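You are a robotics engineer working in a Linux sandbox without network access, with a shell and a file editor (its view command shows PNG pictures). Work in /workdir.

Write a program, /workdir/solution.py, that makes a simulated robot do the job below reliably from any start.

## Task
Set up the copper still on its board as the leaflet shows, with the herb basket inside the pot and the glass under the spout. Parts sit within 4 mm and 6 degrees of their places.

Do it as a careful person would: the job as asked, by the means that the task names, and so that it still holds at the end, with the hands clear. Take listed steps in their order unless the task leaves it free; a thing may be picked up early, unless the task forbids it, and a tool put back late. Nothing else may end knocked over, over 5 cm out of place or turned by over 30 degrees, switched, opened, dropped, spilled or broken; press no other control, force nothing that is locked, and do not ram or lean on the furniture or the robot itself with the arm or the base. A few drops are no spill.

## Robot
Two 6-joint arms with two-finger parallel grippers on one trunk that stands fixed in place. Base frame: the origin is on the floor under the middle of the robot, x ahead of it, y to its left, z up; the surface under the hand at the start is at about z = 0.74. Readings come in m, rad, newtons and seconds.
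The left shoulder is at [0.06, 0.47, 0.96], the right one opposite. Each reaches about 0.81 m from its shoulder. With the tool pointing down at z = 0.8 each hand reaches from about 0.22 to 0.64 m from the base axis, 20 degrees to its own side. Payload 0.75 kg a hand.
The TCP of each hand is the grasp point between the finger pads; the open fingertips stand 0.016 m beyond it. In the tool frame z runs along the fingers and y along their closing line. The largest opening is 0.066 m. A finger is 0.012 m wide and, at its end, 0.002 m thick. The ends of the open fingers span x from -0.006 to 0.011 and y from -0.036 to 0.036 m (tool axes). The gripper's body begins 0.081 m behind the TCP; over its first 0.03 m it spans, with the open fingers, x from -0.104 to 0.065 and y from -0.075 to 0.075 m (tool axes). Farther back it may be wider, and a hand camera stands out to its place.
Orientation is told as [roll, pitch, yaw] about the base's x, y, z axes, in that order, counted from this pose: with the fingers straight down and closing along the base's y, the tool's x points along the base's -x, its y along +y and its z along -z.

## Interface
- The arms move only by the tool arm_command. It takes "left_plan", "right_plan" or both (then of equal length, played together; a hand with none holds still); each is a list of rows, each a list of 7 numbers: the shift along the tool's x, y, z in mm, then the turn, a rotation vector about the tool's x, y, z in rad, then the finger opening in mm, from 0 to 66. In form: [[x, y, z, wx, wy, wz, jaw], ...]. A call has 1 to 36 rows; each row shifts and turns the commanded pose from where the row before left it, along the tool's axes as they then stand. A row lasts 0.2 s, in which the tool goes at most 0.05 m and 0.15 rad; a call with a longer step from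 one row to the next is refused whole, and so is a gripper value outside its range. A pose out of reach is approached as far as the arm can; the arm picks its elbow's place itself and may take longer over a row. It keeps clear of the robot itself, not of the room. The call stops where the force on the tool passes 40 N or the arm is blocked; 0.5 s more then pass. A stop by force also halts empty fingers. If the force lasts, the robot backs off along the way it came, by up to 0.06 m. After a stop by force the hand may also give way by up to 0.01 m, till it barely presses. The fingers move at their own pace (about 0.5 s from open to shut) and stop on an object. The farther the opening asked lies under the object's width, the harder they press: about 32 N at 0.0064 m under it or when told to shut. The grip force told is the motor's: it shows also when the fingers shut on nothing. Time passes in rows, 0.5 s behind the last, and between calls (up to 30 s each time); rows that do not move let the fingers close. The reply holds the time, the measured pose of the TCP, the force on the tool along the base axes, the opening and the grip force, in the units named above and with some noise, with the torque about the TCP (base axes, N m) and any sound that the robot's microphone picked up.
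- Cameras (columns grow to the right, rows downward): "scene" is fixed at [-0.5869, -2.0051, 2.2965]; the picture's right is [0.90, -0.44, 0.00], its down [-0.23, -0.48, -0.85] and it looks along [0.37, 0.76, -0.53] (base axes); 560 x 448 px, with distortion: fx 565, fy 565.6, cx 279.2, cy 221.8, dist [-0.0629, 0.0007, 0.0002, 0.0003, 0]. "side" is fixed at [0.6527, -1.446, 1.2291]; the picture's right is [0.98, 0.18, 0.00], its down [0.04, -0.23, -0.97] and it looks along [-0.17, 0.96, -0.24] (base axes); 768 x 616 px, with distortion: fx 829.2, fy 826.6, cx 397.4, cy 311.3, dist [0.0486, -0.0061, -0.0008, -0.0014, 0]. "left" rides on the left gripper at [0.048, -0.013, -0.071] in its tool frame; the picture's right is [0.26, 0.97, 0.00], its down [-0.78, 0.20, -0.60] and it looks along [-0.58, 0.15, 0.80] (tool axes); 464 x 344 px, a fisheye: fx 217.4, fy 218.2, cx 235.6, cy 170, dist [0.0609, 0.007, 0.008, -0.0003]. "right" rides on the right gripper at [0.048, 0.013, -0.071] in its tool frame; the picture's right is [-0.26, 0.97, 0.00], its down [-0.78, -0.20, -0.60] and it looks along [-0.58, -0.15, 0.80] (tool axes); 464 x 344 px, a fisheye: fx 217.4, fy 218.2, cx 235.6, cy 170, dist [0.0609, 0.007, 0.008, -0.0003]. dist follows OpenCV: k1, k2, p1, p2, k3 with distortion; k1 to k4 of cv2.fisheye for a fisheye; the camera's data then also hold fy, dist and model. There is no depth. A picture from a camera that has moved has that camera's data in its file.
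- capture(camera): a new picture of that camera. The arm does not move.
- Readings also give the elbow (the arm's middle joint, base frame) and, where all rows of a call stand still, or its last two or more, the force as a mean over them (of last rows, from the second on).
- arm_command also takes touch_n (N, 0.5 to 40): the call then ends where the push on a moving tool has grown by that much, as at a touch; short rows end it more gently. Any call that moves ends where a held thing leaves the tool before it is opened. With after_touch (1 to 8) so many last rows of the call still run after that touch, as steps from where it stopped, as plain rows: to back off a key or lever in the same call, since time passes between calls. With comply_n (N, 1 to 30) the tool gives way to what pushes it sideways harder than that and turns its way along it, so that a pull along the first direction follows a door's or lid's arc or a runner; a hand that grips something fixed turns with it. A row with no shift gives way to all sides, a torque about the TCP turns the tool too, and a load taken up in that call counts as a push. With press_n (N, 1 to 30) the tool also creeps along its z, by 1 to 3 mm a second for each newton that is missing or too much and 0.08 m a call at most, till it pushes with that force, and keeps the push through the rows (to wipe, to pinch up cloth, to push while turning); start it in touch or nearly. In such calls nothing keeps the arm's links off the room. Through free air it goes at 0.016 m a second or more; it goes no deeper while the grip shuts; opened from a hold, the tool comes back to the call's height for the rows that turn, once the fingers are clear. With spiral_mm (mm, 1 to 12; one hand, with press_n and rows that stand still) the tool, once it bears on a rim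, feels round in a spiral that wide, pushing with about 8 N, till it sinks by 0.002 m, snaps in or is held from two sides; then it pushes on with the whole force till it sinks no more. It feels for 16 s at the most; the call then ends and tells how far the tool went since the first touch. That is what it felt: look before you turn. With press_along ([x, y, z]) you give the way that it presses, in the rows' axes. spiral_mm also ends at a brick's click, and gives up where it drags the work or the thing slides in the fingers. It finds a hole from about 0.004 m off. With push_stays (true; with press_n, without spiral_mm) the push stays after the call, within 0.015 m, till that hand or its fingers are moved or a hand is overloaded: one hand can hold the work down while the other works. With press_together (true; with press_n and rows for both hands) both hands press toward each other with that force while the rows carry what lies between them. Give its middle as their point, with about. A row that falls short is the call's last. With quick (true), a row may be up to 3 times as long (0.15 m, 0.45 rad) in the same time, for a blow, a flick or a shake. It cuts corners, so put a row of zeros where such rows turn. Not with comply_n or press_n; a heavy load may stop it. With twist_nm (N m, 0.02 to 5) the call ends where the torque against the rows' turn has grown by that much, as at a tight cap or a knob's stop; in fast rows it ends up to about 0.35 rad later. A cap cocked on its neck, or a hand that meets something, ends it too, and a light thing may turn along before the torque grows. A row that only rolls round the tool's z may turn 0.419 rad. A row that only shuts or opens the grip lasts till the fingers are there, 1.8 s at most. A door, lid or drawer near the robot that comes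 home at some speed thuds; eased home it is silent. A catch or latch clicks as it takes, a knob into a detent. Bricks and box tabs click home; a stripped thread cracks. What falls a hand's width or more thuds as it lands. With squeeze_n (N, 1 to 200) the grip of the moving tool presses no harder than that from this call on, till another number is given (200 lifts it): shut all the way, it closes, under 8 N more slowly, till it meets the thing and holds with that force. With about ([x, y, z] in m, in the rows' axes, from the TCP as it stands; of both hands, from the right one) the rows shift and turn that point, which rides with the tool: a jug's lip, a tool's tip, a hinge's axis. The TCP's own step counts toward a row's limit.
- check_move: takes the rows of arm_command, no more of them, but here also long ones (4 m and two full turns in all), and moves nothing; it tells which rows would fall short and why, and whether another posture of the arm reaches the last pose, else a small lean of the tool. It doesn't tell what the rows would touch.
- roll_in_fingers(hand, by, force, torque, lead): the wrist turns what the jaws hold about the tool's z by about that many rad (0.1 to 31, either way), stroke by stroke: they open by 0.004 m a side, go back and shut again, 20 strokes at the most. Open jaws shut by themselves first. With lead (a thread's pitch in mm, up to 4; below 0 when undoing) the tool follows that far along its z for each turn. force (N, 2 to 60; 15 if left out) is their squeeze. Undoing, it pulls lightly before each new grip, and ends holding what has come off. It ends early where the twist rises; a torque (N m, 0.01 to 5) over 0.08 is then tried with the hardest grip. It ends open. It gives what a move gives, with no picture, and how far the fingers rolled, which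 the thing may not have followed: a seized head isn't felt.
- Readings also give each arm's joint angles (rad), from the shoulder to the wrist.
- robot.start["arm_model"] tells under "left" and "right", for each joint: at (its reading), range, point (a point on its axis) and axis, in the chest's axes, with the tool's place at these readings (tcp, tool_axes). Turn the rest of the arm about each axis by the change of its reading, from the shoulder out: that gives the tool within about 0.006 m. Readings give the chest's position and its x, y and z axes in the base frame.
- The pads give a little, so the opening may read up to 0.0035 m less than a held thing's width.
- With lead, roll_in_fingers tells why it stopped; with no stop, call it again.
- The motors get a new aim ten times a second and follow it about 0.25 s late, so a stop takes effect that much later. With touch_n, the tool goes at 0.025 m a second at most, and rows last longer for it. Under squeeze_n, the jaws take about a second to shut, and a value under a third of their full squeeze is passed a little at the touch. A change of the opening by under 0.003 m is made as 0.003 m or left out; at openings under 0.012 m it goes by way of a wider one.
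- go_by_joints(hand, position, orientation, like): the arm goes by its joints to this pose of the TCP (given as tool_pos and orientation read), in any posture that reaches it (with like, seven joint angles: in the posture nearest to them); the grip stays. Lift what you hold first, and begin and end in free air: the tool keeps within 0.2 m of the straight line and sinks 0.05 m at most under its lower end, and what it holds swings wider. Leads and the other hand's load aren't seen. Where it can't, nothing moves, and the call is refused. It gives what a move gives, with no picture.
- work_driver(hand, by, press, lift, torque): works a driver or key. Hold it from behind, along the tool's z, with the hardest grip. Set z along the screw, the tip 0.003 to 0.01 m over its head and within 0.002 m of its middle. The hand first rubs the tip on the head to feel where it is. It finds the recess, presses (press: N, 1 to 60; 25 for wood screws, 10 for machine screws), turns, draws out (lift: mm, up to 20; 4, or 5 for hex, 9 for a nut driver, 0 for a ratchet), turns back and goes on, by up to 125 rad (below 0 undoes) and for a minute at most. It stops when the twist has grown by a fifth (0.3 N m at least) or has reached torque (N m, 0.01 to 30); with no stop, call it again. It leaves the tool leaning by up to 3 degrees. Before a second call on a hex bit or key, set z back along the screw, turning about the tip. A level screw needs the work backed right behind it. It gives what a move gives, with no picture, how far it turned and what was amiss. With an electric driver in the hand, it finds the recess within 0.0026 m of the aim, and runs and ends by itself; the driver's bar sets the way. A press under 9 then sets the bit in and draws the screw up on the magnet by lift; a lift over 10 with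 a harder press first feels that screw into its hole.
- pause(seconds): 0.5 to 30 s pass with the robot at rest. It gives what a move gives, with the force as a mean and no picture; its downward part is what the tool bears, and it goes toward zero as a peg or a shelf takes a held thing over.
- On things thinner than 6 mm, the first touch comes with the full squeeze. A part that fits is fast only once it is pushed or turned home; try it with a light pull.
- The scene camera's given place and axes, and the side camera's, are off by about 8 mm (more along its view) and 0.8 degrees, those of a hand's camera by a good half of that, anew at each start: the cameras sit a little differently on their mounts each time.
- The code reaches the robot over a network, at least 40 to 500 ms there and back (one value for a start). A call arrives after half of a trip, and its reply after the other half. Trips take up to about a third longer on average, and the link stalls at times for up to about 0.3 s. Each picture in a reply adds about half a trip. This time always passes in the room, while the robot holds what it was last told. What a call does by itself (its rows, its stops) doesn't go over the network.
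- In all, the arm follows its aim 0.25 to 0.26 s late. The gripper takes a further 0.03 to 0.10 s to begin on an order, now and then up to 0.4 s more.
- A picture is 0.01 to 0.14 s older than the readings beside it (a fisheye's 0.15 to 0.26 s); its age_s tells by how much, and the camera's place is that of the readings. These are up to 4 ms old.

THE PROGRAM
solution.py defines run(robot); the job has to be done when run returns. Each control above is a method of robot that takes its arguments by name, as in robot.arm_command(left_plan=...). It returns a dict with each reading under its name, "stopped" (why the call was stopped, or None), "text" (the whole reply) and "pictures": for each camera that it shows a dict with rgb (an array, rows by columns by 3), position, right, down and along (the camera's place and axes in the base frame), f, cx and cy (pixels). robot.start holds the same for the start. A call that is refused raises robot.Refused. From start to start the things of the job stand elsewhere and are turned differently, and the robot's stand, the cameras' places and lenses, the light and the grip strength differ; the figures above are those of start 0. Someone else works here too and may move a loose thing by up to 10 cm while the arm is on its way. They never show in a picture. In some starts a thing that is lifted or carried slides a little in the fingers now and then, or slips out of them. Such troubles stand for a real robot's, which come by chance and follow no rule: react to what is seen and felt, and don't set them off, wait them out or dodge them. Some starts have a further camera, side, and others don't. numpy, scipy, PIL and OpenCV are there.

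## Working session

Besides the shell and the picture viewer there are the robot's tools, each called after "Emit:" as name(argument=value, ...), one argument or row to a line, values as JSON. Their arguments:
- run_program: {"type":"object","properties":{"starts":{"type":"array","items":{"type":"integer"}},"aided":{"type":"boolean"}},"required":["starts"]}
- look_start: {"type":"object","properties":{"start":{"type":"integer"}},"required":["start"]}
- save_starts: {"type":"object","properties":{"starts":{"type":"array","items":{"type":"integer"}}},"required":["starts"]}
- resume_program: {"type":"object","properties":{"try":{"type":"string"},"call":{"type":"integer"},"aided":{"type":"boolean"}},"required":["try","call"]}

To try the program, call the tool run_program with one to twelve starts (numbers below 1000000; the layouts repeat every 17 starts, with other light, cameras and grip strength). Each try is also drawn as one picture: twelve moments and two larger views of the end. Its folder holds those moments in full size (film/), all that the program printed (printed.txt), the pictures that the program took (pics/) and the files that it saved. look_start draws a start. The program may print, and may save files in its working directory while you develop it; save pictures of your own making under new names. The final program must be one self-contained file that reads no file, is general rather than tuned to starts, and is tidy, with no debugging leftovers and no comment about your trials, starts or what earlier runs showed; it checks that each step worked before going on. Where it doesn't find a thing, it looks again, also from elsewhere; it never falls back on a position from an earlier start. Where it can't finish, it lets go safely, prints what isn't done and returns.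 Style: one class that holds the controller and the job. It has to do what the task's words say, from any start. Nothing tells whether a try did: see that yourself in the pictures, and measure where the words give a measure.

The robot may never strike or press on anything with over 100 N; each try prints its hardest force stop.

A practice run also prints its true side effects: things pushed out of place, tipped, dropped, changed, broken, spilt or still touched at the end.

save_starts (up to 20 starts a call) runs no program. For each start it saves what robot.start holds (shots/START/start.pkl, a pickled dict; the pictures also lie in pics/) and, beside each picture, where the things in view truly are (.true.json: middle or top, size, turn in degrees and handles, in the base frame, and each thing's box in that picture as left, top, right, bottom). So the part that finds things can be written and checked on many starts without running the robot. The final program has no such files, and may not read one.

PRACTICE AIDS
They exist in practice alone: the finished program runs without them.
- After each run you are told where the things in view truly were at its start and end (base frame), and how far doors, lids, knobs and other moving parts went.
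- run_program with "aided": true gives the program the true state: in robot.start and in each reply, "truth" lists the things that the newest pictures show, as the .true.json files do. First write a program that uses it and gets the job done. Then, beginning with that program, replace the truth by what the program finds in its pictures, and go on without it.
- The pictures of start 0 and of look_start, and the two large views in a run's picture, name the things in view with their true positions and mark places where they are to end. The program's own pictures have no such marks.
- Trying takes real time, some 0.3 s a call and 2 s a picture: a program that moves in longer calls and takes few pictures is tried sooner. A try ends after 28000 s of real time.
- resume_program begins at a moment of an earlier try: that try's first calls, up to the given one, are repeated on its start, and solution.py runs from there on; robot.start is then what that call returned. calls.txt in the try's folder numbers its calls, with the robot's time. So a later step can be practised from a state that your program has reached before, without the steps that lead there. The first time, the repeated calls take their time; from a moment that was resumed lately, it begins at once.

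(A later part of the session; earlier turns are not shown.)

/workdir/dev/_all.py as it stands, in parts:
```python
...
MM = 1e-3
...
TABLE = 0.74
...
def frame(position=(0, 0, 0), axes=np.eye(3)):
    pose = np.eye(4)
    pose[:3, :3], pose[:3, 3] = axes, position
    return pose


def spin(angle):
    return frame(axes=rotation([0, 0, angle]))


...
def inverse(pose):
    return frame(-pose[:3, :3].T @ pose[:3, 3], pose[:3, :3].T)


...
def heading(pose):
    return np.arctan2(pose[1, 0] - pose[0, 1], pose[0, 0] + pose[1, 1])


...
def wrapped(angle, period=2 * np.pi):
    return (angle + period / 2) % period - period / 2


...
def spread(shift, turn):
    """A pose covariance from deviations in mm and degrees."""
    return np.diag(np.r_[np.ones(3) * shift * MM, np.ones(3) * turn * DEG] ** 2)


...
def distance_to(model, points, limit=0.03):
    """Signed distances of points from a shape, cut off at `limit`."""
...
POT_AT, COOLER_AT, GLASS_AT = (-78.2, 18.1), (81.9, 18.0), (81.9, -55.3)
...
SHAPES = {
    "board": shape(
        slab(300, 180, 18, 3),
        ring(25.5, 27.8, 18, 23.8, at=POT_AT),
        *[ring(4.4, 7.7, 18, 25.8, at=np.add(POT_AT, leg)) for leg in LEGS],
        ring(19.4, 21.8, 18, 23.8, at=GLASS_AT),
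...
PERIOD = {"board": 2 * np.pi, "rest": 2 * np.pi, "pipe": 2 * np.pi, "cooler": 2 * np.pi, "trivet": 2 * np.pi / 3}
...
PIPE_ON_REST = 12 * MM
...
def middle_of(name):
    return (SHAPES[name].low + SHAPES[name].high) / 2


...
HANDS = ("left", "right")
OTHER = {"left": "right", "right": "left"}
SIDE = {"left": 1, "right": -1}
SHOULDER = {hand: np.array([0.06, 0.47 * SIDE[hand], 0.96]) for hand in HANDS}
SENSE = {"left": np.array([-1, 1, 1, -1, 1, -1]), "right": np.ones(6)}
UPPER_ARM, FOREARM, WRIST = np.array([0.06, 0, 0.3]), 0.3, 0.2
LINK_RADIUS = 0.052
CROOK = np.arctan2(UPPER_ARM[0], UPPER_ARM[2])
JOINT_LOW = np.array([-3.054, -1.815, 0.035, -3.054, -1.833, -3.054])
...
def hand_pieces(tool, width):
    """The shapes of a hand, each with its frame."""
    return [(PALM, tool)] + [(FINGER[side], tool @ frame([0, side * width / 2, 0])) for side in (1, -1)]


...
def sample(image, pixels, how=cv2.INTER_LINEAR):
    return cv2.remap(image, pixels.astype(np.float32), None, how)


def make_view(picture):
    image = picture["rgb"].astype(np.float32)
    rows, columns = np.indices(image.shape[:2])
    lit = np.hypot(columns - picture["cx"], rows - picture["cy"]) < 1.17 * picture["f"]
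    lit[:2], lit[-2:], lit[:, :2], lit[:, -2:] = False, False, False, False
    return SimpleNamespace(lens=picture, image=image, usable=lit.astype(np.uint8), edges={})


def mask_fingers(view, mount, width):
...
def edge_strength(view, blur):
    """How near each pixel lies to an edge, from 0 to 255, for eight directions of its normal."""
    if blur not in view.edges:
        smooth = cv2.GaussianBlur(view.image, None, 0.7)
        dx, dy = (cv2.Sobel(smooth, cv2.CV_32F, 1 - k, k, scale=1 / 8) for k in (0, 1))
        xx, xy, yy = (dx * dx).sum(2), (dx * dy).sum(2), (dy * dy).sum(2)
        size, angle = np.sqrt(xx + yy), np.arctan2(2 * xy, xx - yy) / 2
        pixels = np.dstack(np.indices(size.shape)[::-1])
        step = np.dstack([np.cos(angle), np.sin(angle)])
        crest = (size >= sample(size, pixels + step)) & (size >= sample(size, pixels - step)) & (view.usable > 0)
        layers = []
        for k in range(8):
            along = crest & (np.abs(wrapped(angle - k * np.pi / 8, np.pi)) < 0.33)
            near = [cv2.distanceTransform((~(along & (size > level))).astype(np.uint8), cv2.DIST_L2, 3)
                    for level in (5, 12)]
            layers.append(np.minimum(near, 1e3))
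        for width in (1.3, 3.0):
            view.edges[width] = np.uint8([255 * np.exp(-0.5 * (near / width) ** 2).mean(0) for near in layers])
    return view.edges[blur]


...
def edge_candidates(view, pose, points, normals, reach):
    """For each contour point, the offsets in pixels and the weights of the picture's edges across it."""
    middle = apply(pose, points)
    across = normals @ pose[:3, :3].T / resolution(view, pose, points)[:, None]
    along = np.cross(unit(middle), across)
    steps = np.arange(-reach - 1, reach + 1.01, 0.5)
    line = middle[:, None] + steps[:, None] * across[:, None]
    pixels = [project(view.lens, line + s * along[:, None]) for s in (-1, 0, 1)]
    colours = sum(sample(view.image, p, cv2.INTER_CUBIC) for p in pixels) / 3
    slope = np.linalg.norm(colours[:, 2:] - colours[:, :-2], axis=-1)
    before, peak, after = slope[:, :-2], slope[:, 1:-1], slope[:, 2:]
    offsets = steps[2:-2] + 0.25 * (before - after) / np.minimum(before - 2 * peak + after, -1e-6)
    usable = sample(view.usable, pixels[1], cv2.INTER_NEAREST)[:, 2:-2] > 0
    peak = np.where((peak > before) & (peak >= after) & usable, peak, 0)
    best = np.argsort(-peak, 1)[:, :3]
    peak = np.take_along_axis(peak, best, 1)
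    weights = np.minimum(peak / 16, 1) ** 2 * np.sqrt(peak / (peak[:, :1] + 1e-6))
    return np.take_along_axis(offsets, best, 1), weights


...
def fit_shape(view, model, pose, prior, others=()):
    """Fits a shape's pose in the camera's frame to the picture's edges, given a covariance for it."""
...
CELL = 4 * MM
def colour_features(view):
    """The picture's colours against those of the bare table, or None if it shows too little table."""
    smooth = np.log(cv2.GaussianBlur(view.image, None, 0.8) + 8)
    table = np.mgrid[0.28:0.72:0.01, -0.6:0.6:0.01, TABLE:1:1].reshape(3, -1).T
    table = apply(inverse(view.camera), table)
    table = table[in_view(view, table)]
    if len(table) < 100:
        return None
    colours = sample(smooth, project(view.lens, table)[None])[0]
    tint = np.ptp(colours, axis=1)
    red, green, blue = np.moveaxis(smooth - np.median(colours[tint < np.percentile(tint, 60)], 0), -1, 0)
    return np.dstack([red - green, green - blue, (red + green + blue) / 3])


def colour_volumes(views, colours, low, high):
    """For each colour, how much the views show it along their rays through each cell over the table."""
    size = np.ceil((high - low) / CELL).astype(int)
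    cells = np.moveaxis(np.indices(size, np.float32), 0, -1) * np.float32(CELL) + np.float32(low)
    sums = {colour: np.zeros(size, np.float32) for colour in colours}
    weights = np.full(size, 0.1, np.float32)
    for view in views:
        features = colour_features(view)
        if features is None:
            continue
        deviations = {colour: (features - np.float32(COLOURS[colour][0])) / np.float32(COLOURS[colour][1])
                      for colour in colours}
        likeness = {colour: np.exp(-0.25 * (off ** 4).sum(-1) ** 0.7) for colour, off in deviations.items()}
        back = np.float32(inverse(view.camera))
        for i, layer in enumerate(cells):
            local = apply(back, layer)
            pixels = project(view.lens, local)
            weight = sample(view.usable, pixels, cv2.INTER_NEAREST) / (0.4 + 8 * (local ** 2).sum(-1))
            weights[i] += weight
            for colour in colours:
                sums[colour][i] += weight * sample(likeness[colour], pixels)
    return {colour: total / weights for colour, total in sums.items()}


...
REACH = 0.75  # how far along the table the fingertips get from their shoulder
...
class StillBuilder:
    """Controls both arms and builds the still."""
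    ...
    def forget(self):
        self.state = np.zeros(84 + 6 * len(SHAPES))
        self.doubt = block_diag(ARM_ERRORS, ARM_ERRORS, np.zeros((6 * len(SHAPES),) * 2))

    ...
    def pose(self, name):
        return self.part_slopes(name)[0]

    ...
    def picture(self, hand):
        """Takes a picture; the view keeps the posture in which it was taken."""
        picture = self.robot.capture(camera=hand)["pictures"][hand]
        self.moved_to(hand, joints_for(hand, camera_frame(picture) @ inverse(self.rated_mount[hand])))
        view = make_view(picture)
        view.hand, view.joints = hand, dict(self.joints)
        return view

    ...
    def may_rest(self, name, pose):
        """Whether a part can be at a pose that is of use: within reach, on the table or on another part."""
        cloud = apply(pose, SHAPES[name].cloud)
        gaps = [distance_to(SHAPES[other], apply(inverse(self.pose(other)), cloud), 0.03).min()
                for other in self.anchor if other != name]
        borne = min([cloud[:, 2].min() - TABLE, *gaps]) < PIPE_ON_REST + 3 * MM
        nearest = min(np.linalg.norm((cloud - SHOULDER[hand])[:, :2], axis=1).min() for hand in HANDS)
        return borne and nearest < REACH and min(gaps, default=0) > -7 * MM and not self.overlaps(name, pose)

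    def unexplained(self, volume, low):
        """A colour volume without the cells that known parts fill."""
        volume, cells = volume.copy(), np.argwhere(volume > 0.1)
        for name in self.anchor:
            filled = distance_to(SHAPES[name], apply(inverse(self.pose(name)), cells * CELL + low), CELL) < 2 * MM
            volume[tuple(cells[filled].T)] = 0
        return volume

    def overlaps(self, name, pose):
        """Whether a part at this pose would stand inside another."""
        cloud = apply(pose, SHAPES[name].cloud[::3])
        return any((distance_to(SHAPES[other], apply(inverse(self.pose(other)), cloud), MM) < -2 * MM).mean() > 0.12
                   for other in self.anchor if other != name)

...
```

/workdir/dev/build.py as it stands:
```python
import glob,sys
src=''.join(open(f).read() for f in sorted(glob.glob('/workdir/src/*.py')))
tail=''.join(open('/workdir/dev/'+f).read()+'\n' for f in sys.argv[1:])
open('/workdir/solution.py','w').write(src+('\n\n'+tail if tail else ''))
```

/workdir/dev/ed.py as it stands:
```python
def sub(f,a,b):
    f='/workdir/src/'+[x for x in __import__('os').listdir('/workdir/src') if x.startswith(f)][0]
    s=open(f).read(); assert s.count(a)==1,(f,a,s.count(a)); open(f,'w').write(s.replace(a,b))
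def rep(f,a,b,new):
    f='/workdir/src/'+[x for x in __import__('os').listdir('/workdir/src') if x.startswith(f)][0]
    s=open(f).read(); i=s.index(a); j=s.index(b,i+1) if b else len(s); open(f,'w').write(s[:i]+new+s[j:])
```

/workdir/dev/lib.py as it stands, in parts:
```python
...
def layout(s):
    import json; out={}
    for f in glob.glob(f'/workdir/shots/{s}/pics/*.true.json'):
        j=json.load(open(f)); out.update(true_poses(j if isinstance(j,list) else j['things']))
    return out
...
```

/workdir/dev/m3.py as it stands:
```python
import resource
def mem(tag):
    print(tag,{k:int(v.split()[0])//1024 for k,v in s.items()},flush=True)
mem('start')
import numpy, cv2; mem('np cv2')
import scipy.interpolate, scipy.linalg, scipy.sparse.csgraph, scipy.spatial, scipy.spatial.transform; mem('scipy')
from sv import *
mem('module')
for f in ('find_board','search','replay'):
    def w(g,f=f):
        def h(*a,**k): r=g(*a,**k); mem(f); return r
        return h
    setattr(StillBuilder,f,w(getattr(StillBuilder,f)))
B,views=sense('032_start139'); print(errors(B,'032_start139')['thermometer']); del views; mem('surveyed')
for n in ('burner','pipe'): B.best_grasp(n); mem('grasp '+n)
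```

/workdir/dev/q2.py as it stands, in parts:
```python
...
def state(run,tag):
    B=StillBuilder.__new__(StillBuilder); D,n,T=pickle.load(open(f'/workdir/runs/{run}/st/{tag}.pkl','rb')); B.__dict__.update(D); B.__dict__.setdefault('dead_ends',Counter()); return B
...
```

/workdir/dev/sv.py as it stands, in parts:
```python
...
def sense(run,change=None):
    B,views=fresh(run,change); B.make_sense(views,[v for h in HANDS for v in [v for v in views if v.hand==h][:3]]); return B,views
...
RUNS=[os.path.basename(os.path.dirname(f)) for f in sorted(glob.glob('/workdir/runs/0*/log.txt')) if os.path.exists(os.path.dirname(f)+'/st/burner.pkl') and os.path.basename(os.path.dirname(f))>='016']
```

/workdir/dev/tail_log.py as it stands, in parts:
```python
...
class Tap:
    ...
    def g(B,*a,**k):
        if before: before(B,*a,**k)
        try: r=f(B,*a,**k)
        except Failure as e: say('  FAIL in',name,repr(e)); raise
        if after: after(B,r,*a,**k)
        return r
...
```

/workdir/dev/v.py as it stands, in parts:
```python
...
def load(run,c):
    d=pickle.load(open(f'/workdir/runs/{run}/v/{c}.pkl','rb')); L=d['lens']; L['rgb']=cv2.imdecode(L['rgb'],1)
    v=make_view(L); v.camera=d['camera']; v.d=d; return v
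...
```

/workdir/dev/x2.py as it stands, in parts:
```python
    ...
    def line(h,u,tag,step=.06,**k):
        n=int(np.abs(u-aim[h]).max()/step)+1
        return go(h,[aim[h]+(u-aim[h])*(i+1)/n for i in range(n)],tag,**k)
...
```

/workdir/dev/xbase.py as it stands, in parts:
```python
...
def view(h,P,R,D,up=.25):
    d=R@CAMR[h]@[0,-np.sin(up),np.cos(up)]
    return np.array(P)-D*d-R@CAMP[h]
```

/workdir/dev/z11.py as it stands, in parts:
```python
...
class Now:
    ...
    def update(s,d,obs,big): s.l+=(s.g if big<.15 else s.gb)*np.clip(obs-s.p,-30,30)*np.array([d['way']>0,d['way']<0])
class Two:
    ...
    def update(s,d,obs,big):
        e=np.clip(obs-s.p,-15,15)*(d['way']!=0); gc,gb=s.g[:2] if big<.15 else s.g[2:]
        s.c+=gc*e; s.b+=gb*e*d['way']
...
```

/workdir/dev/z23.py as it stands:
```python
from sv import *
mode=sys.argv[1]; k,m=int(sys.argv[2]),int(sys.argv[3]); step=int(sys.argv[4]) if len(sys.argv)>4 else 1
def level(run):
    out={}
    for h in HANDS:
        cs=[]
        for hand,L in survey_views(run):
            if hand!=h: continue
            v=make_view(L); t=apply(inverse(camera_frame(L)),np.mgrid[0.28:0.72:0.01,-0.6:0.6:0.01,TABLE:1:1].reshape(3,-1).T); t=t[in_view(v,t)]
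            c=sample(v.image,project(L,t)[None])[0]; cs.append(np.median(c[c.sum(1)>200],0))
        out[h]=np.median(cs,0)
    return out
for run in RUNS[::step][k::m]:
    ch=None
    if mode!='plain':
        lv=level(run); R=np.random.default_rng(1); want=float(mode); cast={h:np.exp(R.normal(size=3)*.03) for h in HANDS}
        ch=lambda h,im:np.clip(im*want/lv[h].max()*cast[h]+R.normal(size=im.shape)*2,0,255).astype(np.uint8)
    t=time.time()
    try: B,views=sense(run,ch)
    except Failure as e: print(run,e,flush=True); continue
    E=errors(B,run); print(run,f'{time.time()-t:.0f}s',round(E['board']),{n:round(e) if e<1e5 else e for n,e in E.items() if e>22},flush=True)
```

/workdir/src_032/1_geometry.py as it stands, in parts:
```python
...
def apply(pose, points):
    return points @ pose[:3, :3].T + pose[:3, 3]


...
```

```bash
cd /workdir/dev; export OMP_NUM_THREADS=1 OPENBLAS_NUM_THREADS=1; python - <<'E'
from ed import *
sub('4','''    image = picture["rgb"].astype(np.float32)
    rows, columns''','''    image = picture["rgb"]
    rows, columns''')
sub('4','cv2.GaussianBlur(view.image, None, 0.7)','cv2.GaussianBlur(np.float32(view.image), None, 0.7)')
sub('4','cv2.GaussianBlur(view.image, None, 0.8)','cv2.GaussianBlur(np.float32(view.image), None, 0.8)')
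sub('4','''    colours = sum(sample(view.image, p, cv2.INTER_CUBIC) for p in pixels) / 3''','''    colours = sample(np.float32(view.image), np.concatenate(pixels), cv2.INTER_CUBIC).reshape(3, *line.shape).mean(0)''')
sub('4','''    cells = np.moveaxis(np.indices(size, np.float32), 0, -1) * np.float32(CELL) + np.float32(low)
''','''    first_layer = np.float32(np.moveaxis(np.indices([1, *size[1:]]), 0, -1)[0] * CELL + low)
''')
sub('4','''        for i, layer in enumerate(cells):
            local = apply(back, layer)
''','''        for i in range(size[0]):
            local = apply(back, first_layer + np.float32([i * CELL, 0, 0]))
''')
sub('4','''    return {colour: total / weights for colour, total in sums.items()}''','''    return {colour: np.divide(total, weights, out=total) for colour, total in sums.items()}''')
E
python m3.py | uniq; sed -n 100,135p ../src/1_geometry.py
```

```text
start {'VmHWM': 10, 'VmRSS': 10, 'RssAnon': 3, 'RssFile': 7}
np cv2 {'VmHWM': 43, 'VmRSS': 43, 'RssAnon': 16, 'RssFile': 26}
scipy {'VmHWM': 92, 'VmRSS': 92, 'RssAnon': 43, 'RssFile': 49}
module {'VmHWM': 215, 'VmRSS': 132, 'RssAnon': 78, 'RssFile': 53}
replay {'VmHWM': 215, 'VmRSS': 191, 'RssAnon': 133, 'RssFile': 58}
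replay {'VmHWM': 215, 'VmRSS': 214, 'RssAnon': 155, 'RssFile': 58}
find_board {'VmHWM': 215, 'VmRSS': 214, 'RssAnon': 155, 'RssFile': 58}
replay {'VmHWM': 215, 'VmRSS': 214, 'RssAnon': 155, 'RssFile': 58}
search {'VmHWM': 383, 'VmRSS': 327, 'RssAnon': 268, 'RssFile': 59}
replay {'VmHWM': 383, 'VmRSS': 327, 'RssAnon': 268, 'RssFile': 59}
search {'VmHWM': 383, 'VmRSS': 327, 'RssAnon': 268, 'RssFile': 59}
replay {'VmHWM': 383, 'VmRSS': 327, 'RssAnon': 268, 'RssFile': 59}
9.997516886344137
surveyed {'VmHWM': 383, 'VmRSS': 205, 'RssAnon': 146, 'RssFile': 59}
grasp burner {'VmHWM': 383, 'VmRSS': 206, 'RssAnon': 146, 'RssFile': 59}
grasp pipe {'VmHWM': 383, 'VmRSS': 206, 'RssAnon': 146, 'RssFile': 59}
    return np.diag(np.r_[np.ones(3) * shift * MM, np.ones(3) * turn * DEG] ** 2)


# ---------------------------------------------------------------- solids
# A solid has smooth skins, sharp creases and a signed distance. Sizes are given in mm.

def curve(points, density=3):
    points = np.array(points, float)
    length = np.r_[0, np.cumsum(np.linalg.norm(np.diff(points, axis=0), axis=1))]
    at = np.interp(np.arange(density * (len(points) - 1) + 1) / density, np.arange(len(points)), length)
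    return [tuple(p) for p in CubicSpline(length, points, bc_type="natural")(at)]


def solid(skins, creases, distance, low, high, faces=()):
    return SimpleNamespace(skins=skins, creases=creases, distance=distance, low=low, high=high, faces=faces)


def turned(outline, hidden=(), at=(0, 0), arc=(0, 360)):
    """A solid of revolution. Its (radius, height) outline runs anticlockwise; `hidden` closes it unseen."""
    p = np.array([*outline, *hidden], float) * MM
    centre = np.array([*at, 0]) * MM
    radius = p[:, 0].max()
    angles = np.radians(np.linspace(*arc, int(np.clip(round(radius / MM / 6) * 12, 24, 96)) + 1))
    out = np.c_[np.cos(angles), np.sin(angles), 0 * angles]

    def sweep(rows):
        return rows[:, None, :1] * out + rows[:, None, 1:] * UP

    side = np.roll(p, -1, 0) - p
    normal = unit(side[:, ::-1] * [1, -1])
    sharp = (normal * np.roll(normal, 1, 0)).sum(1) < 0.8
    corner = unit(normal + np.roll(normal, 1, 0))
    skins, creases = [], []
    for i in range(len(outline)):
        j, length = (i + 1) % len(p), np.linalg.norm(side[i])
        if j < len(outline) and p[i, 0] + p[j, 0] > 0:
```

```bash
cd /workdir/dev; export OMP_NUM_THREADS=1 OPENBLAS_NUM_THREADS=1; cat > m4.py <<'E'
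import lib, tracemalloc
from sv import *
P={}
def w(g,f):
    def h(*a,**k):
        tracemalloc.reset_peak(); c=tracemalloc.get_traced_memory()[0]; r=g(*a,**k); P[f]=max(P.get(f,0),(tracemalloc.get_traced_memory()[1]-c)>>20); return r
    return h
for f in ('colour_volumes','likely_places'): setattr(lib,f,w(getattr(lib,f),f))
for f in ('unexplained','slid_places','rate_place','best_turn','replay'): setattr(StillBuilder,f,w(getattr(StillBuilder,f),f))
tracemalloc.start()
B,views=sense('032_start139'); print(P)
E
python m4.py; sed -n 135,190p ../src/1_geometry.py
```

```text
{'replay': 55, 'colour_volumes': 86, 'likely_places': 38, 'unexplained': 102, 'rate_place': 35, 'slid_places': 47, 'best_turn': 3}
        if j < len(outline) and p[i, 0] + p[j, 0] > 0:
            t = np.linspace(0, 1, int(length / (2 * MM)) + 2)[:, None]
            a, b = (normal[i] if sharp[k] or length > 9 * MM else corner[k] for k in (i, j))
            skins.append((sweep(p[i] + t * side[i]) + centre, sweep(unit(a + t * (b - a)))))
        if sharp[i] and p[i, 0] > 0:
            creases.append((sweep(p[[i]])[0] + centre, sweep(corner[[i]])[0], np.cross(UP, out)))

    cell = 0.25 * MM
    origin = np.array([0, p[:, 1].min() - 12 * MM])
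    size = ((p.max(0) + 12 * MM - origin) / cell).astype(int) + 1
    inside = np.zeros(size[::-1], np.uint8)
    cv2.fillPoly(inside, [np.round((p - origin) / cell * 16).astype(np.int32)], 1, shift=4)
    field = cell * (cv2.distanceTransform(1 - inside, cv2.DIST_L2, 5) - cv2.distanceTransform(inside, cv2.DIST_L2, 5))

    def distance(points):
        x, y, z = (points - centre).T
        place = (np.c_[np.hypot(x, y), z] - origin) / cell
        index = np.clip(np.round(place), 0, size - 1).astype(int)
        result = field[index[:, 1], index[:, 0]] + np.linalg.norm(place - index, axis=1) * cell
        if arc != (0, 360):
            in_gap = (np.degrees(np.arctan2(y, x)) - arc[0]) % 360 > arc[1] - arc[0]
            result[in_gap] = np.maximum(result[in_gap], 2 * MM)
        return result

    return solid(skins, creases, distance,
                 centre + [-radius, -radius, p[:, 1].min()], centre + [radius, radius, p[:, 1].max()])


def ring(inner, outer, bottom, top, **place):
    return turned([(inner, bottom), (outer, bottom), (outer, top), (inner, top)], **place)


def rod(radius, bottom, top, **place):
    return turned([(0, bottom), (radius, bottom), (radius, top), (0, top)], **place)


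def tube(path, first_radius, last_radius):
    p, radii = np.array(path, float) * MM, np.linspace(first_radius, last_radius, len(path)) * MM
    across = unit(np.cross(p[-1] - p[0], p[len(p) // 2] - p[0]))
    inward = np.cross(unit(np.gradient(p, axis=0)), across)
    angles = np.linspace(0, 2 * np.pi, 25)[:, None]
    normals = np.cos(angles) * across + np.sin(angles) * inward[:, None]
    tree = cKDTree(p)

    def distance(points):
        far, nearest = tree.query(points)
        return far - radii[nearest]

    return solid([(p[:, None] + radii[:, None, None] * normals, normals)], [], distance,
                 p.min(0) - radii.max(), p.max(0) + radii.max())


def straight_crease(a, b, outward, spacing=2.5 * MM):
    count = int(np.linalg.norm(b - a) / spacing) + 1
    t = (np.arange(count)[:, None] + 0.5) / count
    return a + t * (b - a), np.tile(unit(outward), (count, 1)), np.tile(unit(b - a), (count, 1))
```

```bash
cd /workdir/dev; export OMP_NUM_THREADS=1 OPENBLAS_NUM_THREADS=1; python - <<'E'
from ed import *
sub('6b','''        volume, cells = volume.copy(), np.argwhere(volume > 0.1)
        for name in self.anchor:
''','''        volume = volume.copy()
        for name in self.anchor:
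            cloud = (apply(self.pose(name), SHAPES[name].cloud) - low) / CELL
            first, last = np.maximum([cloud.min(0) - 1, cloud.max(0) + 3], 0).astype(int)
            cells = first + np.argwhere(volume[tuple(map(slice, first, last))] > 0.1)
''')
E
python m3.py | uniq; cat s_a.txt | tail -n +14
```

```text
start {'VmHWM': 10, 'VmRSS': 10, 'RssAnon': 3, 'RssFile': 7}
np cv2 {'VmHWM': 43, 'VmRSS': 43, 'RssAnon': 16, 'RssFile': 26}
scipy {'VmHWM': 92, 'VmRSS': 92, 'RssAnon': 43, 'RssFile': 49}
module {'VmHWM': 216, 'VmRSS': 133, 'RssAnon': 79, 'RssFile': 53}
replay {'VmHWM': 216, 'VmRSS': 192, 'RssAnon': 134, 'RssFile': 58}
replay {'VmHWM': 216, 'VmRSS': 215, 'RssAnon': 156, 'RssFile': 59}
find_board {'VmHWM': 216, 'VmRSS': 215, 'RssAnon': 156, 'RssFile': 59}
replay {'VmHWM': 216, 'VmRSS': 215, 'RssAnon': 156, 'RssFile': 59}
search {'VmHWM': 327, 'VmRSS': 327, 'RssAnon': 268, 'RssFile': 59}
replay {'VmHWM': 327, 'VmRSS': 327, 'RssAnon': 268, 'RssFile': 59}
search {'VmHWM': 327, 'VmRSS': 327, 'RssAnon': 268, 'RssFile': 59}
replay {'VmHWM': 327, 'VmRSS': 327, 'RssAnon': 268, 'RssFile': 59}
9.997516886344137
surveyed {'VmHWM': 327, 'VmRSS': 327, 'RssAnon': 268, 'RssFile': 59}
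grasp burner {'VmHWM': 327, 'VmRSS': 327, 'RssAnon': 268, 'RssFile': 59}
grasp pipe {'VmHWM': 327, 'VmRSS': 327, 'RssAnon': 268, 'RssFile': 59}
024_start54 42s 11 {}
025_start55 43s 4 {}
025_start57 40s 9 {}
025_start60 41s 4 {}
025_start62 41s 1 {}
026_start107 42s 4 {}
026_start68 42s 8 {}
026_start73 41s 2 {}
```

```bash
cd /workdir/dev; export OMP_NUM_THREADS=1 OPENBLAS_NUM_THREADS=1; pkill -f z23.py; python z23.py 240 0 1 3 > s_c.txt 2>&1 & cd /workdir/dev; python z23.py 95 0 1 5 > s_d.txt 2>&1; python z23.py plain 5 6 > s_e.txt 2>&1; wait; cat s_c.txt s_d.txt s_e.txt
```

```text
Still running in the background as job /tmp/bash_jobs.1000/c53505fad0ea (pid 6319).
```

```bash
cd /workdir/dev; cat s_c.txt; echo; cat s_d.txt; echo; cat s_e.txt
```

```text
016_start17 40s 8 {}
016_start24 38s 9 {}
016_start31 40s 4 {}
018_start21 39s 4 {}
022_start20 39s 7 {}
022_start28 37s 14 {}
022_start33 39s 10 {}
024_start49 39s 4 {}
024_start52 37s 22 {'board': 22, 'rest': 26, 'cooler': 27, 'pipe': 25, 'glass': 25, 'holder': 25, 'thermometer': 27}
024_start58 37s 8 {}
025_start57 36s 9 {}
025_start61 38s 4 {}
026_start107 38s 4 {}
026_start72 38s 6 {}
026_start78 38s 3 {}
027_start104 39s 4 {}
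027_start110 38s 4 {}
027_start113 41s 1 {}
030_start106 38s 3 {}
030_start115 38s 6 {}
030_start124 40s 2 {}
031_start122 37s 8 {}
031_start131 38s 3 {}
032_start136 38s 8 {}
032_start142 38s 9 {}
032_start146 38s 5 {}

016_start17 39s 8 {}
016_start27 45s 5 {}
018_start23 39s 7 {'pipe': inf}
022_start28 39s 0 {}
024_start48 40s 5 {}
024_start53 39s 4 {}
025_start57 38s 5 {}
025_start75 39s 8 {'pipe': inf}
026_start73 45s 2 {}
027_start104 38s 5 {}
027_start112 36s 6 {}
030_start109 35s 7 {}
030_start124 38s 5 {}
031_start130 39s 0 {}
032_start137 37s 10 {}
032_start146 36s 4 {}

016_start27 36s 4 {}
018_start31 39s 3 {}
022_start32 36s 4 {}
024_start51 38s 6 {}
025_start56 39s 3 {}
025_start75 37s 8 {}
026_start77 37s 3 {}
027_start108 36s 8 {}
030_start103 36s 23 {'board': 23, 'rest': 27, 'cooler': 28, 'pipe': 26, 'glass': 26, 'holder': 26, 'thermometer': 28}
030_start117 39s 4 {}
031_start130 38s 1 {}
032_start139 37s 10 {}
```

```bash
cd /workdir/dev; export OMP_NUM_THREADS=1 OPENBLAS_NUM_THREADS=1; cat > z24.py <<'E'
from sv import *
exec(open('z23.py').read().split('for run in RUNS')[0].split('\n',2)[2])
np.set_printoptions(precision=3)
run,want,name=sys.argv[1],float(sys.argv[2]),sys.argv[3]
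po=StillBuilder.places_of
def spy(B,n,*a):
    for x in po(B,n,*a):
        if n==name:
            cloud=apply(x[3],SHAPES[n].cloud); print(np.round(x[:3],2),x[3][:3,3].round(3),round(np.degrees(heading(x[3]))),B.may_rest(n,x[3]),round(1e3*min(distance_to(SHAPES[o], apply(inverse(B.pose(o)), cloud), 0.03).min() for o in B.anchor if o!=n),1))
        yield x
StillBuilder.places_of=spy
lv=level(run); R=np.random.default_rng(1); cast={h:np.exp(R.normal(size=3)*.03) for h in HANDS}
ch=lambda h,im:np.clip(im*want/lv[h].max()*cast[h]+R.normal(size=im.shape)*2,0,255).astype(np.uint8)
B,views=sense(run,ch); T=layout(int(run.split('start')[1])%17)[name]; print('true',T[:3,3],np.degrees(heading(T)))
E
python z24.py 018_start23 95 pipe > a.txt & python z24.py 025_start75 95 pipe; wait; cat a.txt
```

```text
[0.11 0.48 0.78] [ 0.614 -0.097  0.752] -98 False -9.6
[0.06 0.48 0.35] [ 0.597 -0.206  0.752] 72 True 10.5
[0.06 0.48 0.37] [ 0.615 -0.097  0.752] -164 True 30.0
[0.06 0.48 0.36] [ 0.612 -0.098  0.752] -126 True 30.0
[0.06 0.48 0.37] [ 0.615 -0.095  0.752] 162 True 19.9
[0.06 0.48 0.7 ] [ 0.615 -0.096  0.752] -98 False -10.4
[0.11 0.48 0.8 ] [ 0.616 -0.097  0.752] -97 False -10.6
[0.06 0.48 0.34] [ 0.598 -0.207  0.752] 72 True 9.8
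[0.06 0.48 0.87] [ 0.618 -0.098  0.752] -98 False -9.6
[0.06 0.48 0.38] [ 0.616 -0.097  0.752] -161 True 13.4
[0.06 0.48 0.29] [ 0.616 -0.096  0.752] 164 True 23.9
[0.06 0.48 0.18] [ 0.615 -0.102  0.752] -142 True 7.6
true [ 0.609 -0.097  0.752] -98.0
[0.11 0.48 0.87] [ 0.619 -0.357  0.752] -97 False -8.9
[ 0.06  0.48 -0.05] [0.849 0.658 0.752] 171 True 30.0
[0.06 0.48 0.28] [ 0.618 -0.358  0.752] -175 True 30.0
[0.06 0.48 0.23] [ 0.586 -0.465  0.752] 64 True 5.0
[0.06 0.48 0.37] [ 0.62  -0.358  0.752] 168 True 30.0
[ 0.06  0.48 -0.06] [0.851 0.657 0.752] -155 True 30.0
[0.11 0.48 0.88] [ 0.619 -0.358  0.752] -97 False -10.4
[ 0.06  0.48 -0.13] [0.851 0.656 0.752] 170 True 30.0
[0.06 0.48 0.15] [ 0.59  -0.467  0.752] 67 True 8.5
[0.06 0.48 0.29] [ 0.618 -0.359  0.752] -157 True 30.0
[0.06 0.48 0.32] [ 0.617 -0.359  0.752] 175 True -4.2
[0.06 0.48 0.31] [ 0.605 -0.447  0.752] 80 True 30.0
true [ 0.616 -0.35   0.752] -97.0
```

```bash
cd /workdir/dev; export OMP_NUM_THREADS=1 OPENBLAS_NUM_THREADS=1; cat > z25.py <<'E'
from sv import *
out=[]
for run in RUNS:
    s=''
    for tag in ('burner','pipe'):
        try: B=state(run,tag)
        except FileNotFoundError: continue
        if 'rest' not in B.anchor or 'pipe' not in B.anchor: s+=' none'; continue
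        d=inverse(B.pose('rest'))@B.pose('pipe')
        if abs(heading(d))>.1 or np.linalg.norm(d[:2,3]-[-.08,0])>.006: s+=f' {tag} {np.degrees(heading(d)):.0f} {d[:2,3]*1e3}'
    if s: print(run,s)
E
python z25.py; python z24.py 018_start23 95 rest > a.txt & python z24.py 025_start75 95 rest; wait; cat a.txt
```

```text
027_start124  pipe -101 [-289.42  160.24]
[0.11 0.48 0.5 ] [ 0.609 -0.176  0.74 ] -98 True 30.0
[0.09 0.48 0.5 ] [ 0.608 -0.177  0.74 ] 83 True 30.0
[0.09 0.48 0.35] [ 0.614 -0.149  0.74 ] -98 True 19.5
[0.09 0.48 0.52] [ 0.609 -0.175  0.74 ] 82 True 30.0
[0.09 0.48 0.52] [ 0.608 -0.176  0.74 ] -98 True 30.0
[0.08 0.48 0.2 ] [ 0.598 -0.239  0.74 ] 83 True 30.0
true [ 0.597 -0.177  0.74 ] -98.0
[0.12 0.48 0.52] [ 0.613 -0.437  0.74 ] -97 True 30.0
[0.12 0.48 0.51] [ 0.612 -0.44   0.74 ] 83 True 30.0
[0.11 0.48 0.52] [ 0.611 -0.437  0.74 ] -97 True 30.0
[0.11 0.48 0.54] [ 0.612 -0.436  0.74 ] 83 True 30.0
[0.11 0.48 0.34] [ 0.609 -0.477  0.74 ] 83 True 30.0
[0.1  0.48 0.25] [ 0.602 -0.508  0.74 ] 81 True 30.0
true [ 0.607 -0.43   0.74 ] -97.0
```

```bash
cd /workdir/dev; export OMP_NUM_THREADS=1 OPENBLAS_NUM_THREADS=1; python - <<'E'
from ed import *
rep('6b','''        gaps = [distance_to(SHAPES[other], apply(inverse(self.pose(other)), cloud), 0.03).min()''','''    def unexplained''','''        gaps = {other: distance_to(SHAPES[other], apply(inverse(self.pose(other)), cloud)).min()
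                for other in self.anchor if other != name}
        borne = min([cloud[:, 2].min() - TABLE, *gaps.values()]) < PIPE_ON_REST + 3 * MM
        nearest = min(np.linalg.norm((cloud - SHOULDER[hand])[:, :2], axis=1).min() for hand in HANDS)
        return borne and nearest < REACH and gaps.get("board", 0) > -7 * MM and not self.overlaps(name, pose)

''')
E
cat > z26.py <<'E'
from v import *
import os
run,hand=sys.argv[1:3]
for gain in map(float,sys.argv[3:]):
    rng=np.random.default_rng(0); R={}
    cs=sorted(int(os.path.basename(f)[:-4]) for f in glob.glob(f'/workdir/runs/{run}/v/*.pkl'))
    for c in cs[::2]:
        v=load(run,c); d=v.d
        if d['hand']!=hand: continue
        v.image=np.clip(v.image*gain,0,255).astype(np.uint8); mask_fingers(v,d['mount'],d['width'][d['hand']]); back=inverse(v.camera); o=OTHER[d['hand']]
        for n in d['fits']:
            if n=='board': continue
            others=[(SHAPES[m],back@Q,.0003) for m,Q in d['poses'].items() if m!=n]+[(m,back@p,.002) for m,p in hand_pieces(d['tools'][o],d['width'][o])]
            P=d['poses'][n]; a=rng.uniform(0,6.28); out=[]
            for dist,prior in ((0,spread(.7,.4)),(rng.uniform(.02,.08),spread([4,4,.7],[.4,.4,4]))):
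                f=fit_shape(v,SHAPES[n],back@frame([dist*np.cos(a),dist*np.sin(a),0])@P,prior,others)
                out.append(f.support if f and f.count>=20 and f.surprise<9 else np.nan)
            R.setdefault(n,[]).append(out)
    print(run,hand,gain,' | '.join(f"{n[:4]} {np.nanpercentile(np.array(r)[:,0],10)*100:.0f}/{np.nanmedian(np.array(r)[:,0])*100:.0f} f{np.nanpercentile(np.array(r)[:,1],90)*100:.0f}" for n,r in sorted(R.items())),flush=True)
E
python z26.py 025_start56 right 1 1.4 > a.txt 2>&1 & python z26.py 025_start61 left 1 1.4;  wait; cat a.txt; python z26.py 032_start139 right 1 > a.txt 2>&1 & python z26.py 032_start137 right 1; wait; cat a.txt
```

```text
025_start61 left 1.0 bask 17/76 f73 | burn 51/65 f48 | cool 61/68 f39 | glas 58/82 f30 | head 61/68 f57 | pipe 63/79 f62 | pot 65/75 f48 | rest 63/72 f48 | ther 67/78 f36 | triv 60/74 f46
025_start61 left 1.4 bask 20/78 f77 | burn 60/73 f54 | cool 66/72 f41 | glas 75/86 f34 | head 69/73 f57 | pipe 69/80 f63 | pot 68/78 f49 | rest 68/74 f52 | ther 70/79 f35 | triv 67/78 f65
025_start56 right 1.0 bask 76/79 f46 | burn 66/77 f60 | head 83/86 f33 | pot 80/82 f72 | rest 89/91 f34 | triv 73/76 f74
025_start56 right 1.4 bask 77/81 f52 | burn 72/80 f70 | head 87/89 f43 | pot 85/87 f69 | rest 91/93 f38 | triv 75/77 f75
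032_start137 right 1.0 bask 70/78 f52 | burn 75/81 f56 | cool 77/82 f78 | glas 74/86 f74 | head 79/88 f75 | hold 85/89 f46 | pipe 73/85 f52 | pot 77/88 f43 | rest 79/84 f80 | ther 70/83 f50 | triv 83/87 f41
032_start139 right 1.0 bask 78/81 f70 | burn 83/85 f47 | cool 74/82 f47 | glas 73/93 f47 | head 73/81 f69 | hold 64/75 f56 | pipe 84/91 f81 | pot 81/86 f61 | rest 64/76 f71 | ther 7/18 f49 | triv 76/85 f59
```

```bash
cd /workdir/dev; export OMP_NUM_THREADS=1 OPENBLAS_NUM_THREADS=1; cat > z27.py <<'E'
from sv import *
exec(open('z23.py').read().split('for run in RUNS')[0].split('\n',2)[2])
R=[]
for run in RUNS[::2]+['025_start56','025_start61','032_start139']:
    lv=level(run)
    for h in HANDS:
        im=cv2.imread(f'/workdir/runs/{run}/pics/000_{h}.png'); R.append([lv[h].mean(),*np.percentile(im,[60,70,80,90])])
R=np.array(R); q=R[:,1:]/R[:,:1]; print(np.percentile(q,[0,5,50,95,100],axis=0)); print(R[np.argsort(R[:,0])[:8]], np.median(R,0))
E
python z27.py
```

```text
[[0.74 0.87 0.95 1.06]
 [0.84 0.94 1.02 1.12]
 [0.96 1.04 1.13 1.24]
 [1.08 1.17 1.26 1.41]
 [1.2  1.27 1.35 1.51]]
[[116.17 110.   118.   125.   138.  ]
 [117.67 119.   130.   140.   154.  ]
 [129.17 137.   150.   162.   177.  ]
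 [130.   117.   129.   140.   155.  ]
 [134.67 133.   145.   161.   177.  ]
 [137.33 124.   138.   151.   167.  ]
 [139.5  134.   147.   160.   175.  ]
 [139.67 134.   147.   162.   182.  ]] [156.08 148.5  164.   176.   194.5 ]
```

```bash
cd /workdir/dev; export OMP_NUM_THREADS=1 OPENBLAS_NUM_THREADS=1; python - <<'E'
from ed import *
sub('4','''def make_view(picture):
    image = picture["rgb"]
''','''def make_view(picture, gain=1.0):
    image = cv2.convertScaleAbs(picture["rgb"], alpha=gain)
''')
sub('6a','''                            for hand in HANDS}
        self.forget()
''','''                            for hand in HANDS}
        self.gain = {hand: max(1.0, 150 / np.percentile(self.reading["pictures"][hand]["rgb"], 70))
                     for hand in HANDS}  # brightens a dark camera's pictures
        self.forget()
''')
sub('6a','view = make_view(picture)','view = make_view(picture, self.gain[hand])')
E
python z23.py plain 0 1 40; python sum.py 032 | grep -v "low1 slide[0-2] .* [0-9]*:[lr][0-9]*$" | cut -c1-230; cd ..; python dev/build.py tail_log.py; awk 'length>120' src/*.py
```

```text
016_start17 36s 8 {}
026_start73 35s 2 {}
## 032_start136
  46 burn 109s low2 slide1 sup69/79 (-1.0 1.2 -0.5) 46:l60
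  272 glas 125s low2 slide1 sup66/88 (0.0 -1.4 0.1) 272:r8
  414 ther 175s low2 slide1 sup68/85 (1.2 -0.1 0.6) 414:r52; 469:r71
  520 revi 53s low0 slide0 sup0/0  
   535 1062 END wall 1255 mem 431
## 032_start137
  80 triv 84s low2 slide0 sup74/84 (0.0 -0.6 -0.6) yaw 0.5 80:l30
  222 head 85s low2 slide3 sup41/77 (0.5 0.3 -0.1) 222:l45
  419 ther 88s low1 slide1 sup67/82 (-0.8 -0.4 0.4) 419:r22; 469:MOVED pipe (0.0 1.0 0.0); 472:MOVED pipe (0.0 -1.0 0.0)
  478 revi 52s low0 slide0 sup0/0  
   492 921 END wall 1090 mem 432
## 032_start139
  224 bask 144s low3 slide5 sup43/75 (0.2 0.4 0.6) 224:r75
  321 head 97s low2 slide0 sup68/75 (0.2 0.5 -0.1) 321:r30
  534 ther 2196s low0 slide0 sup10/40  536:no hand can bring thermometer to i; 541:FIND; 552:no hand can bring thermometer to i; 557:FIND; 598:FIND; 648:no hand can bring thermometer to i; 654:FIND; 665:no hand can bring thermomet
   1206 3183 END wall 3046 mem 424
## 032_start142
  432 revi 42s low0 slide0 sup0/0  
   445 816 END wall 988 mem 428
## 032_start143
  396 pipe 119s low1 slide0 sup81/87 (0.1 1.0 -0.4) yaw 0.3 396:r82; 410:MOVED rest (0.0 -2.0 0.0)
  501 revi 55s low0 slide0 sup0/0  
   515 1069 END wall 1240 mem 424
## 032_start144
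  46 burn 151s low1 slide1 sup55/81 (0.7 1.4 -0.2) 46:l53; 62:MOVED board (-44.0 79.0 0.0); 67:board seems to have moved; 74:FIND
  106 triv 109s low2 slide1 sup70/80 (-0.4 0.2 -0.7) yaw -0.3 106:l15
  318 glas 88s low2 slide1 sup62/86 (-0.6 -0.3 -0.6) 318:l45
  416 pipe 177s low1 slide35 sup69/85 (1.6 0.6 -0.4) yaw 0.3 416:r23; 430:l89
  536 revi 57s low0 slide0 sup0/0  
   551 1066 END wall 1298 mem 416
## 032_start146
  257 glas 155s low2 slide1 sup69/86 (-1.7 1.0 -0.2) 257:l30
  399 ther 192s low2 slide1 sup70/85 (-1.2 -1.0 0.8) 399:r68; 442:r48
  499 revi 54s low0 slide0 sup0/0  
   512 1121 END wall 1317 mem 425
## 032_start151
  93 triv 80s low1 slide1 sup73/81 (0.0 -0.9 -0.5) yaw -0.1 93:l15; 119:MOVED head (-49.0 15.0 0.0)
  149 pot 110s low2 slide0 sup59/72 (-0.3 0.5 0.5) 155:FIND; 161:l22; 190:MOVED trivet (1.0 -1.0 1.0)
  251 head 96s low2 slide1 sup32/81 (-0.4 -0.4 -0.6) 251:r53
  348 cool 199s low2 slide0 sup63/79 (-0.5 0.2 0.0) yaw -0.4 361:r15; 416:r15
  528 ther 228s low3 slide3 sup33/82 (0.3 -0.1 0.2) 528:r68; 580:l55; 627:l55
  687 revi 39s low0 slide0 sup0/0  
   700 1139 END wall 1372 mem 429
```

```bash
cd /workdir/dev; export OMP_NUM_THREADS=1 OPENBLAS_NUM_THREADS=1; cat > z28.py <<'E'
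from sv import *
at={'burner':POT_AT,'trivet':POT_AT,'pot':POT_AT,'basket':POT_AT,'head':POT_AT,'thermometer':POT_AT,'glass':GLASS_AT,'cooler':(81.9,.5),'pipe':(-2.7,18.1)}
R={n:[] for n in at}; S={n:[] for n in at}
for run in RUNS:
    if run<sys.argv[1] or 'home: 9' not in open(f'/workdir/runs/{run}/printed.txt').read(): continue
    D,n,T=pickle.load(open(f'/workdir/runs/{run}/st/end.pkl','rb')); t=T['board'][0]; B=StillBuilder.__new__(StillBuilder); B.__dict__.update(D)
    b=frame(t['centre'])@spin(np.radians(t['yaw'])); s=''
    for n in at:
        t=T[n][0]; e=apply(inverse(b),np.array(t['centre']))[:2]*1e3-at[n]; dy=np.degrees(wrapped(np.radians(t['yaw']-T['board'][0]['yaw']),PERIOD[n])) if n in PERIOD else 0
        R[n].append([*e,np.hypot(*e),t['tilt'],abs(dy)])
        if n not in('cooler','pipe'): S[n].append(np.hypot(*(apply(inverse(B.pose('board'))@B.pose(n),middle_of(n))[:2]*1e3-at[n])))
        if np.hypot(*e)>3 or t['tilt']>3 or abs(dy)>3: s+=f" {n} {np.hypot(*e):.1f} tilt {t['tilt']} dy {dy:.0f}"+(f' est {S[n][-1]:.1f}' if S[n] else '')
    if s: print(run,s)
for n,r in R.items(): r=np.array(r); print(n,len(r),'mean',r[:,:2].mean(0),'dist',np.percentile(r[:,2],[50,90,100]),'tilt',r[:,3].max(),'yaw',r[:,4].max(),'est',np.percentile(S[n],[50,90,100]) if S[n] else '')
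E
python z28.py 024
```

```text
025_start59  thermometer 0.8 tilt 4 dy 0 est 1.1
025_start61  thermometer 1.8 tilt 5 dy 0 est 0.9
026_start72  thermometer 3.2 tilt 0 dy 0 est 1.0
027_start108  thermometer 3.2 tilt 0 dy 0 est 3.2
027_start113  thermometer 3.4 tilt 3 dy 0 est 4.4
030_start103  thermometer 3.2 tilt 0 dy 0 est 2.2
030_start106  pot 3.1 tilt 0 dy 0 est 2.2 head 3.1 tilt 0 dy 0 est 1.7 thermometer 3.1 tilt 0 dy 0 est 1.9
030_start109  thermometer 3.8 tilt 0 dy 0 est 3.2 pipe 3.1 tilt 0 dy 1
031_start122  thermometer 0.2 tilt 7 dy 0 est 1.6
031_start126  thermometer 0.7 tilt 6 dy 0 est 1.3
031_start130  thermometer 2.5 tilt 5 dy 0 est 3.1
032_start151  thermometer 1.9 tilt 6 dy 0 est 1.1
burner 43 mean [-0.01 -0.34] dist [0.89 1.53 1.96] tilt 0.0 yaw 0.0 est [0.87 1.14 1.3 ]
trivet 43 mean [ 0.09 -0.18] dist [0.88 1.42 2.12] tilt 0.0 yaw 1.0000000000000269 est [0.82 1.13 1.39]
pot 43 mean [-0.03 -0.11] dist [1.36 2.13 3.06] tilt 0.0 yaw 0.0 est [1.51 2.18 2.7 ]
basket 43 mean [0.02 0.09] dist [1.57 2.5  2.85] tilt 0.0 yaw 0.0 est [2.02 3.19 4.05]
head 43 mean [0.03 0.01] dist [1.28 2.16 3.06] tilt 0.0 yaw 0.0 est [1.66 2.47 2.66]
thermometer 43 mean [-0.2  -0.05] dist [1.64 3.14 3.8 ] tilt 7.0 yaw 0.0 est [1.73 3.17 4.41]
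glass 43 mean [0.06 0.36] dist [0.89 1.67 2.21] tilt 0.0 yaw 0.0 est [0.8  1.62 1.99]
cooler 43 mean [-0.   -0.22] dist [0.74 1.41 2.49] tilt 0.0 yaw 2.9999999999999916 est 
pipe 43 mean [0.31 0.04] dist [1.21 1.68 3.07] tilt 0.0 yaw 2.0000000000000027 est 
```

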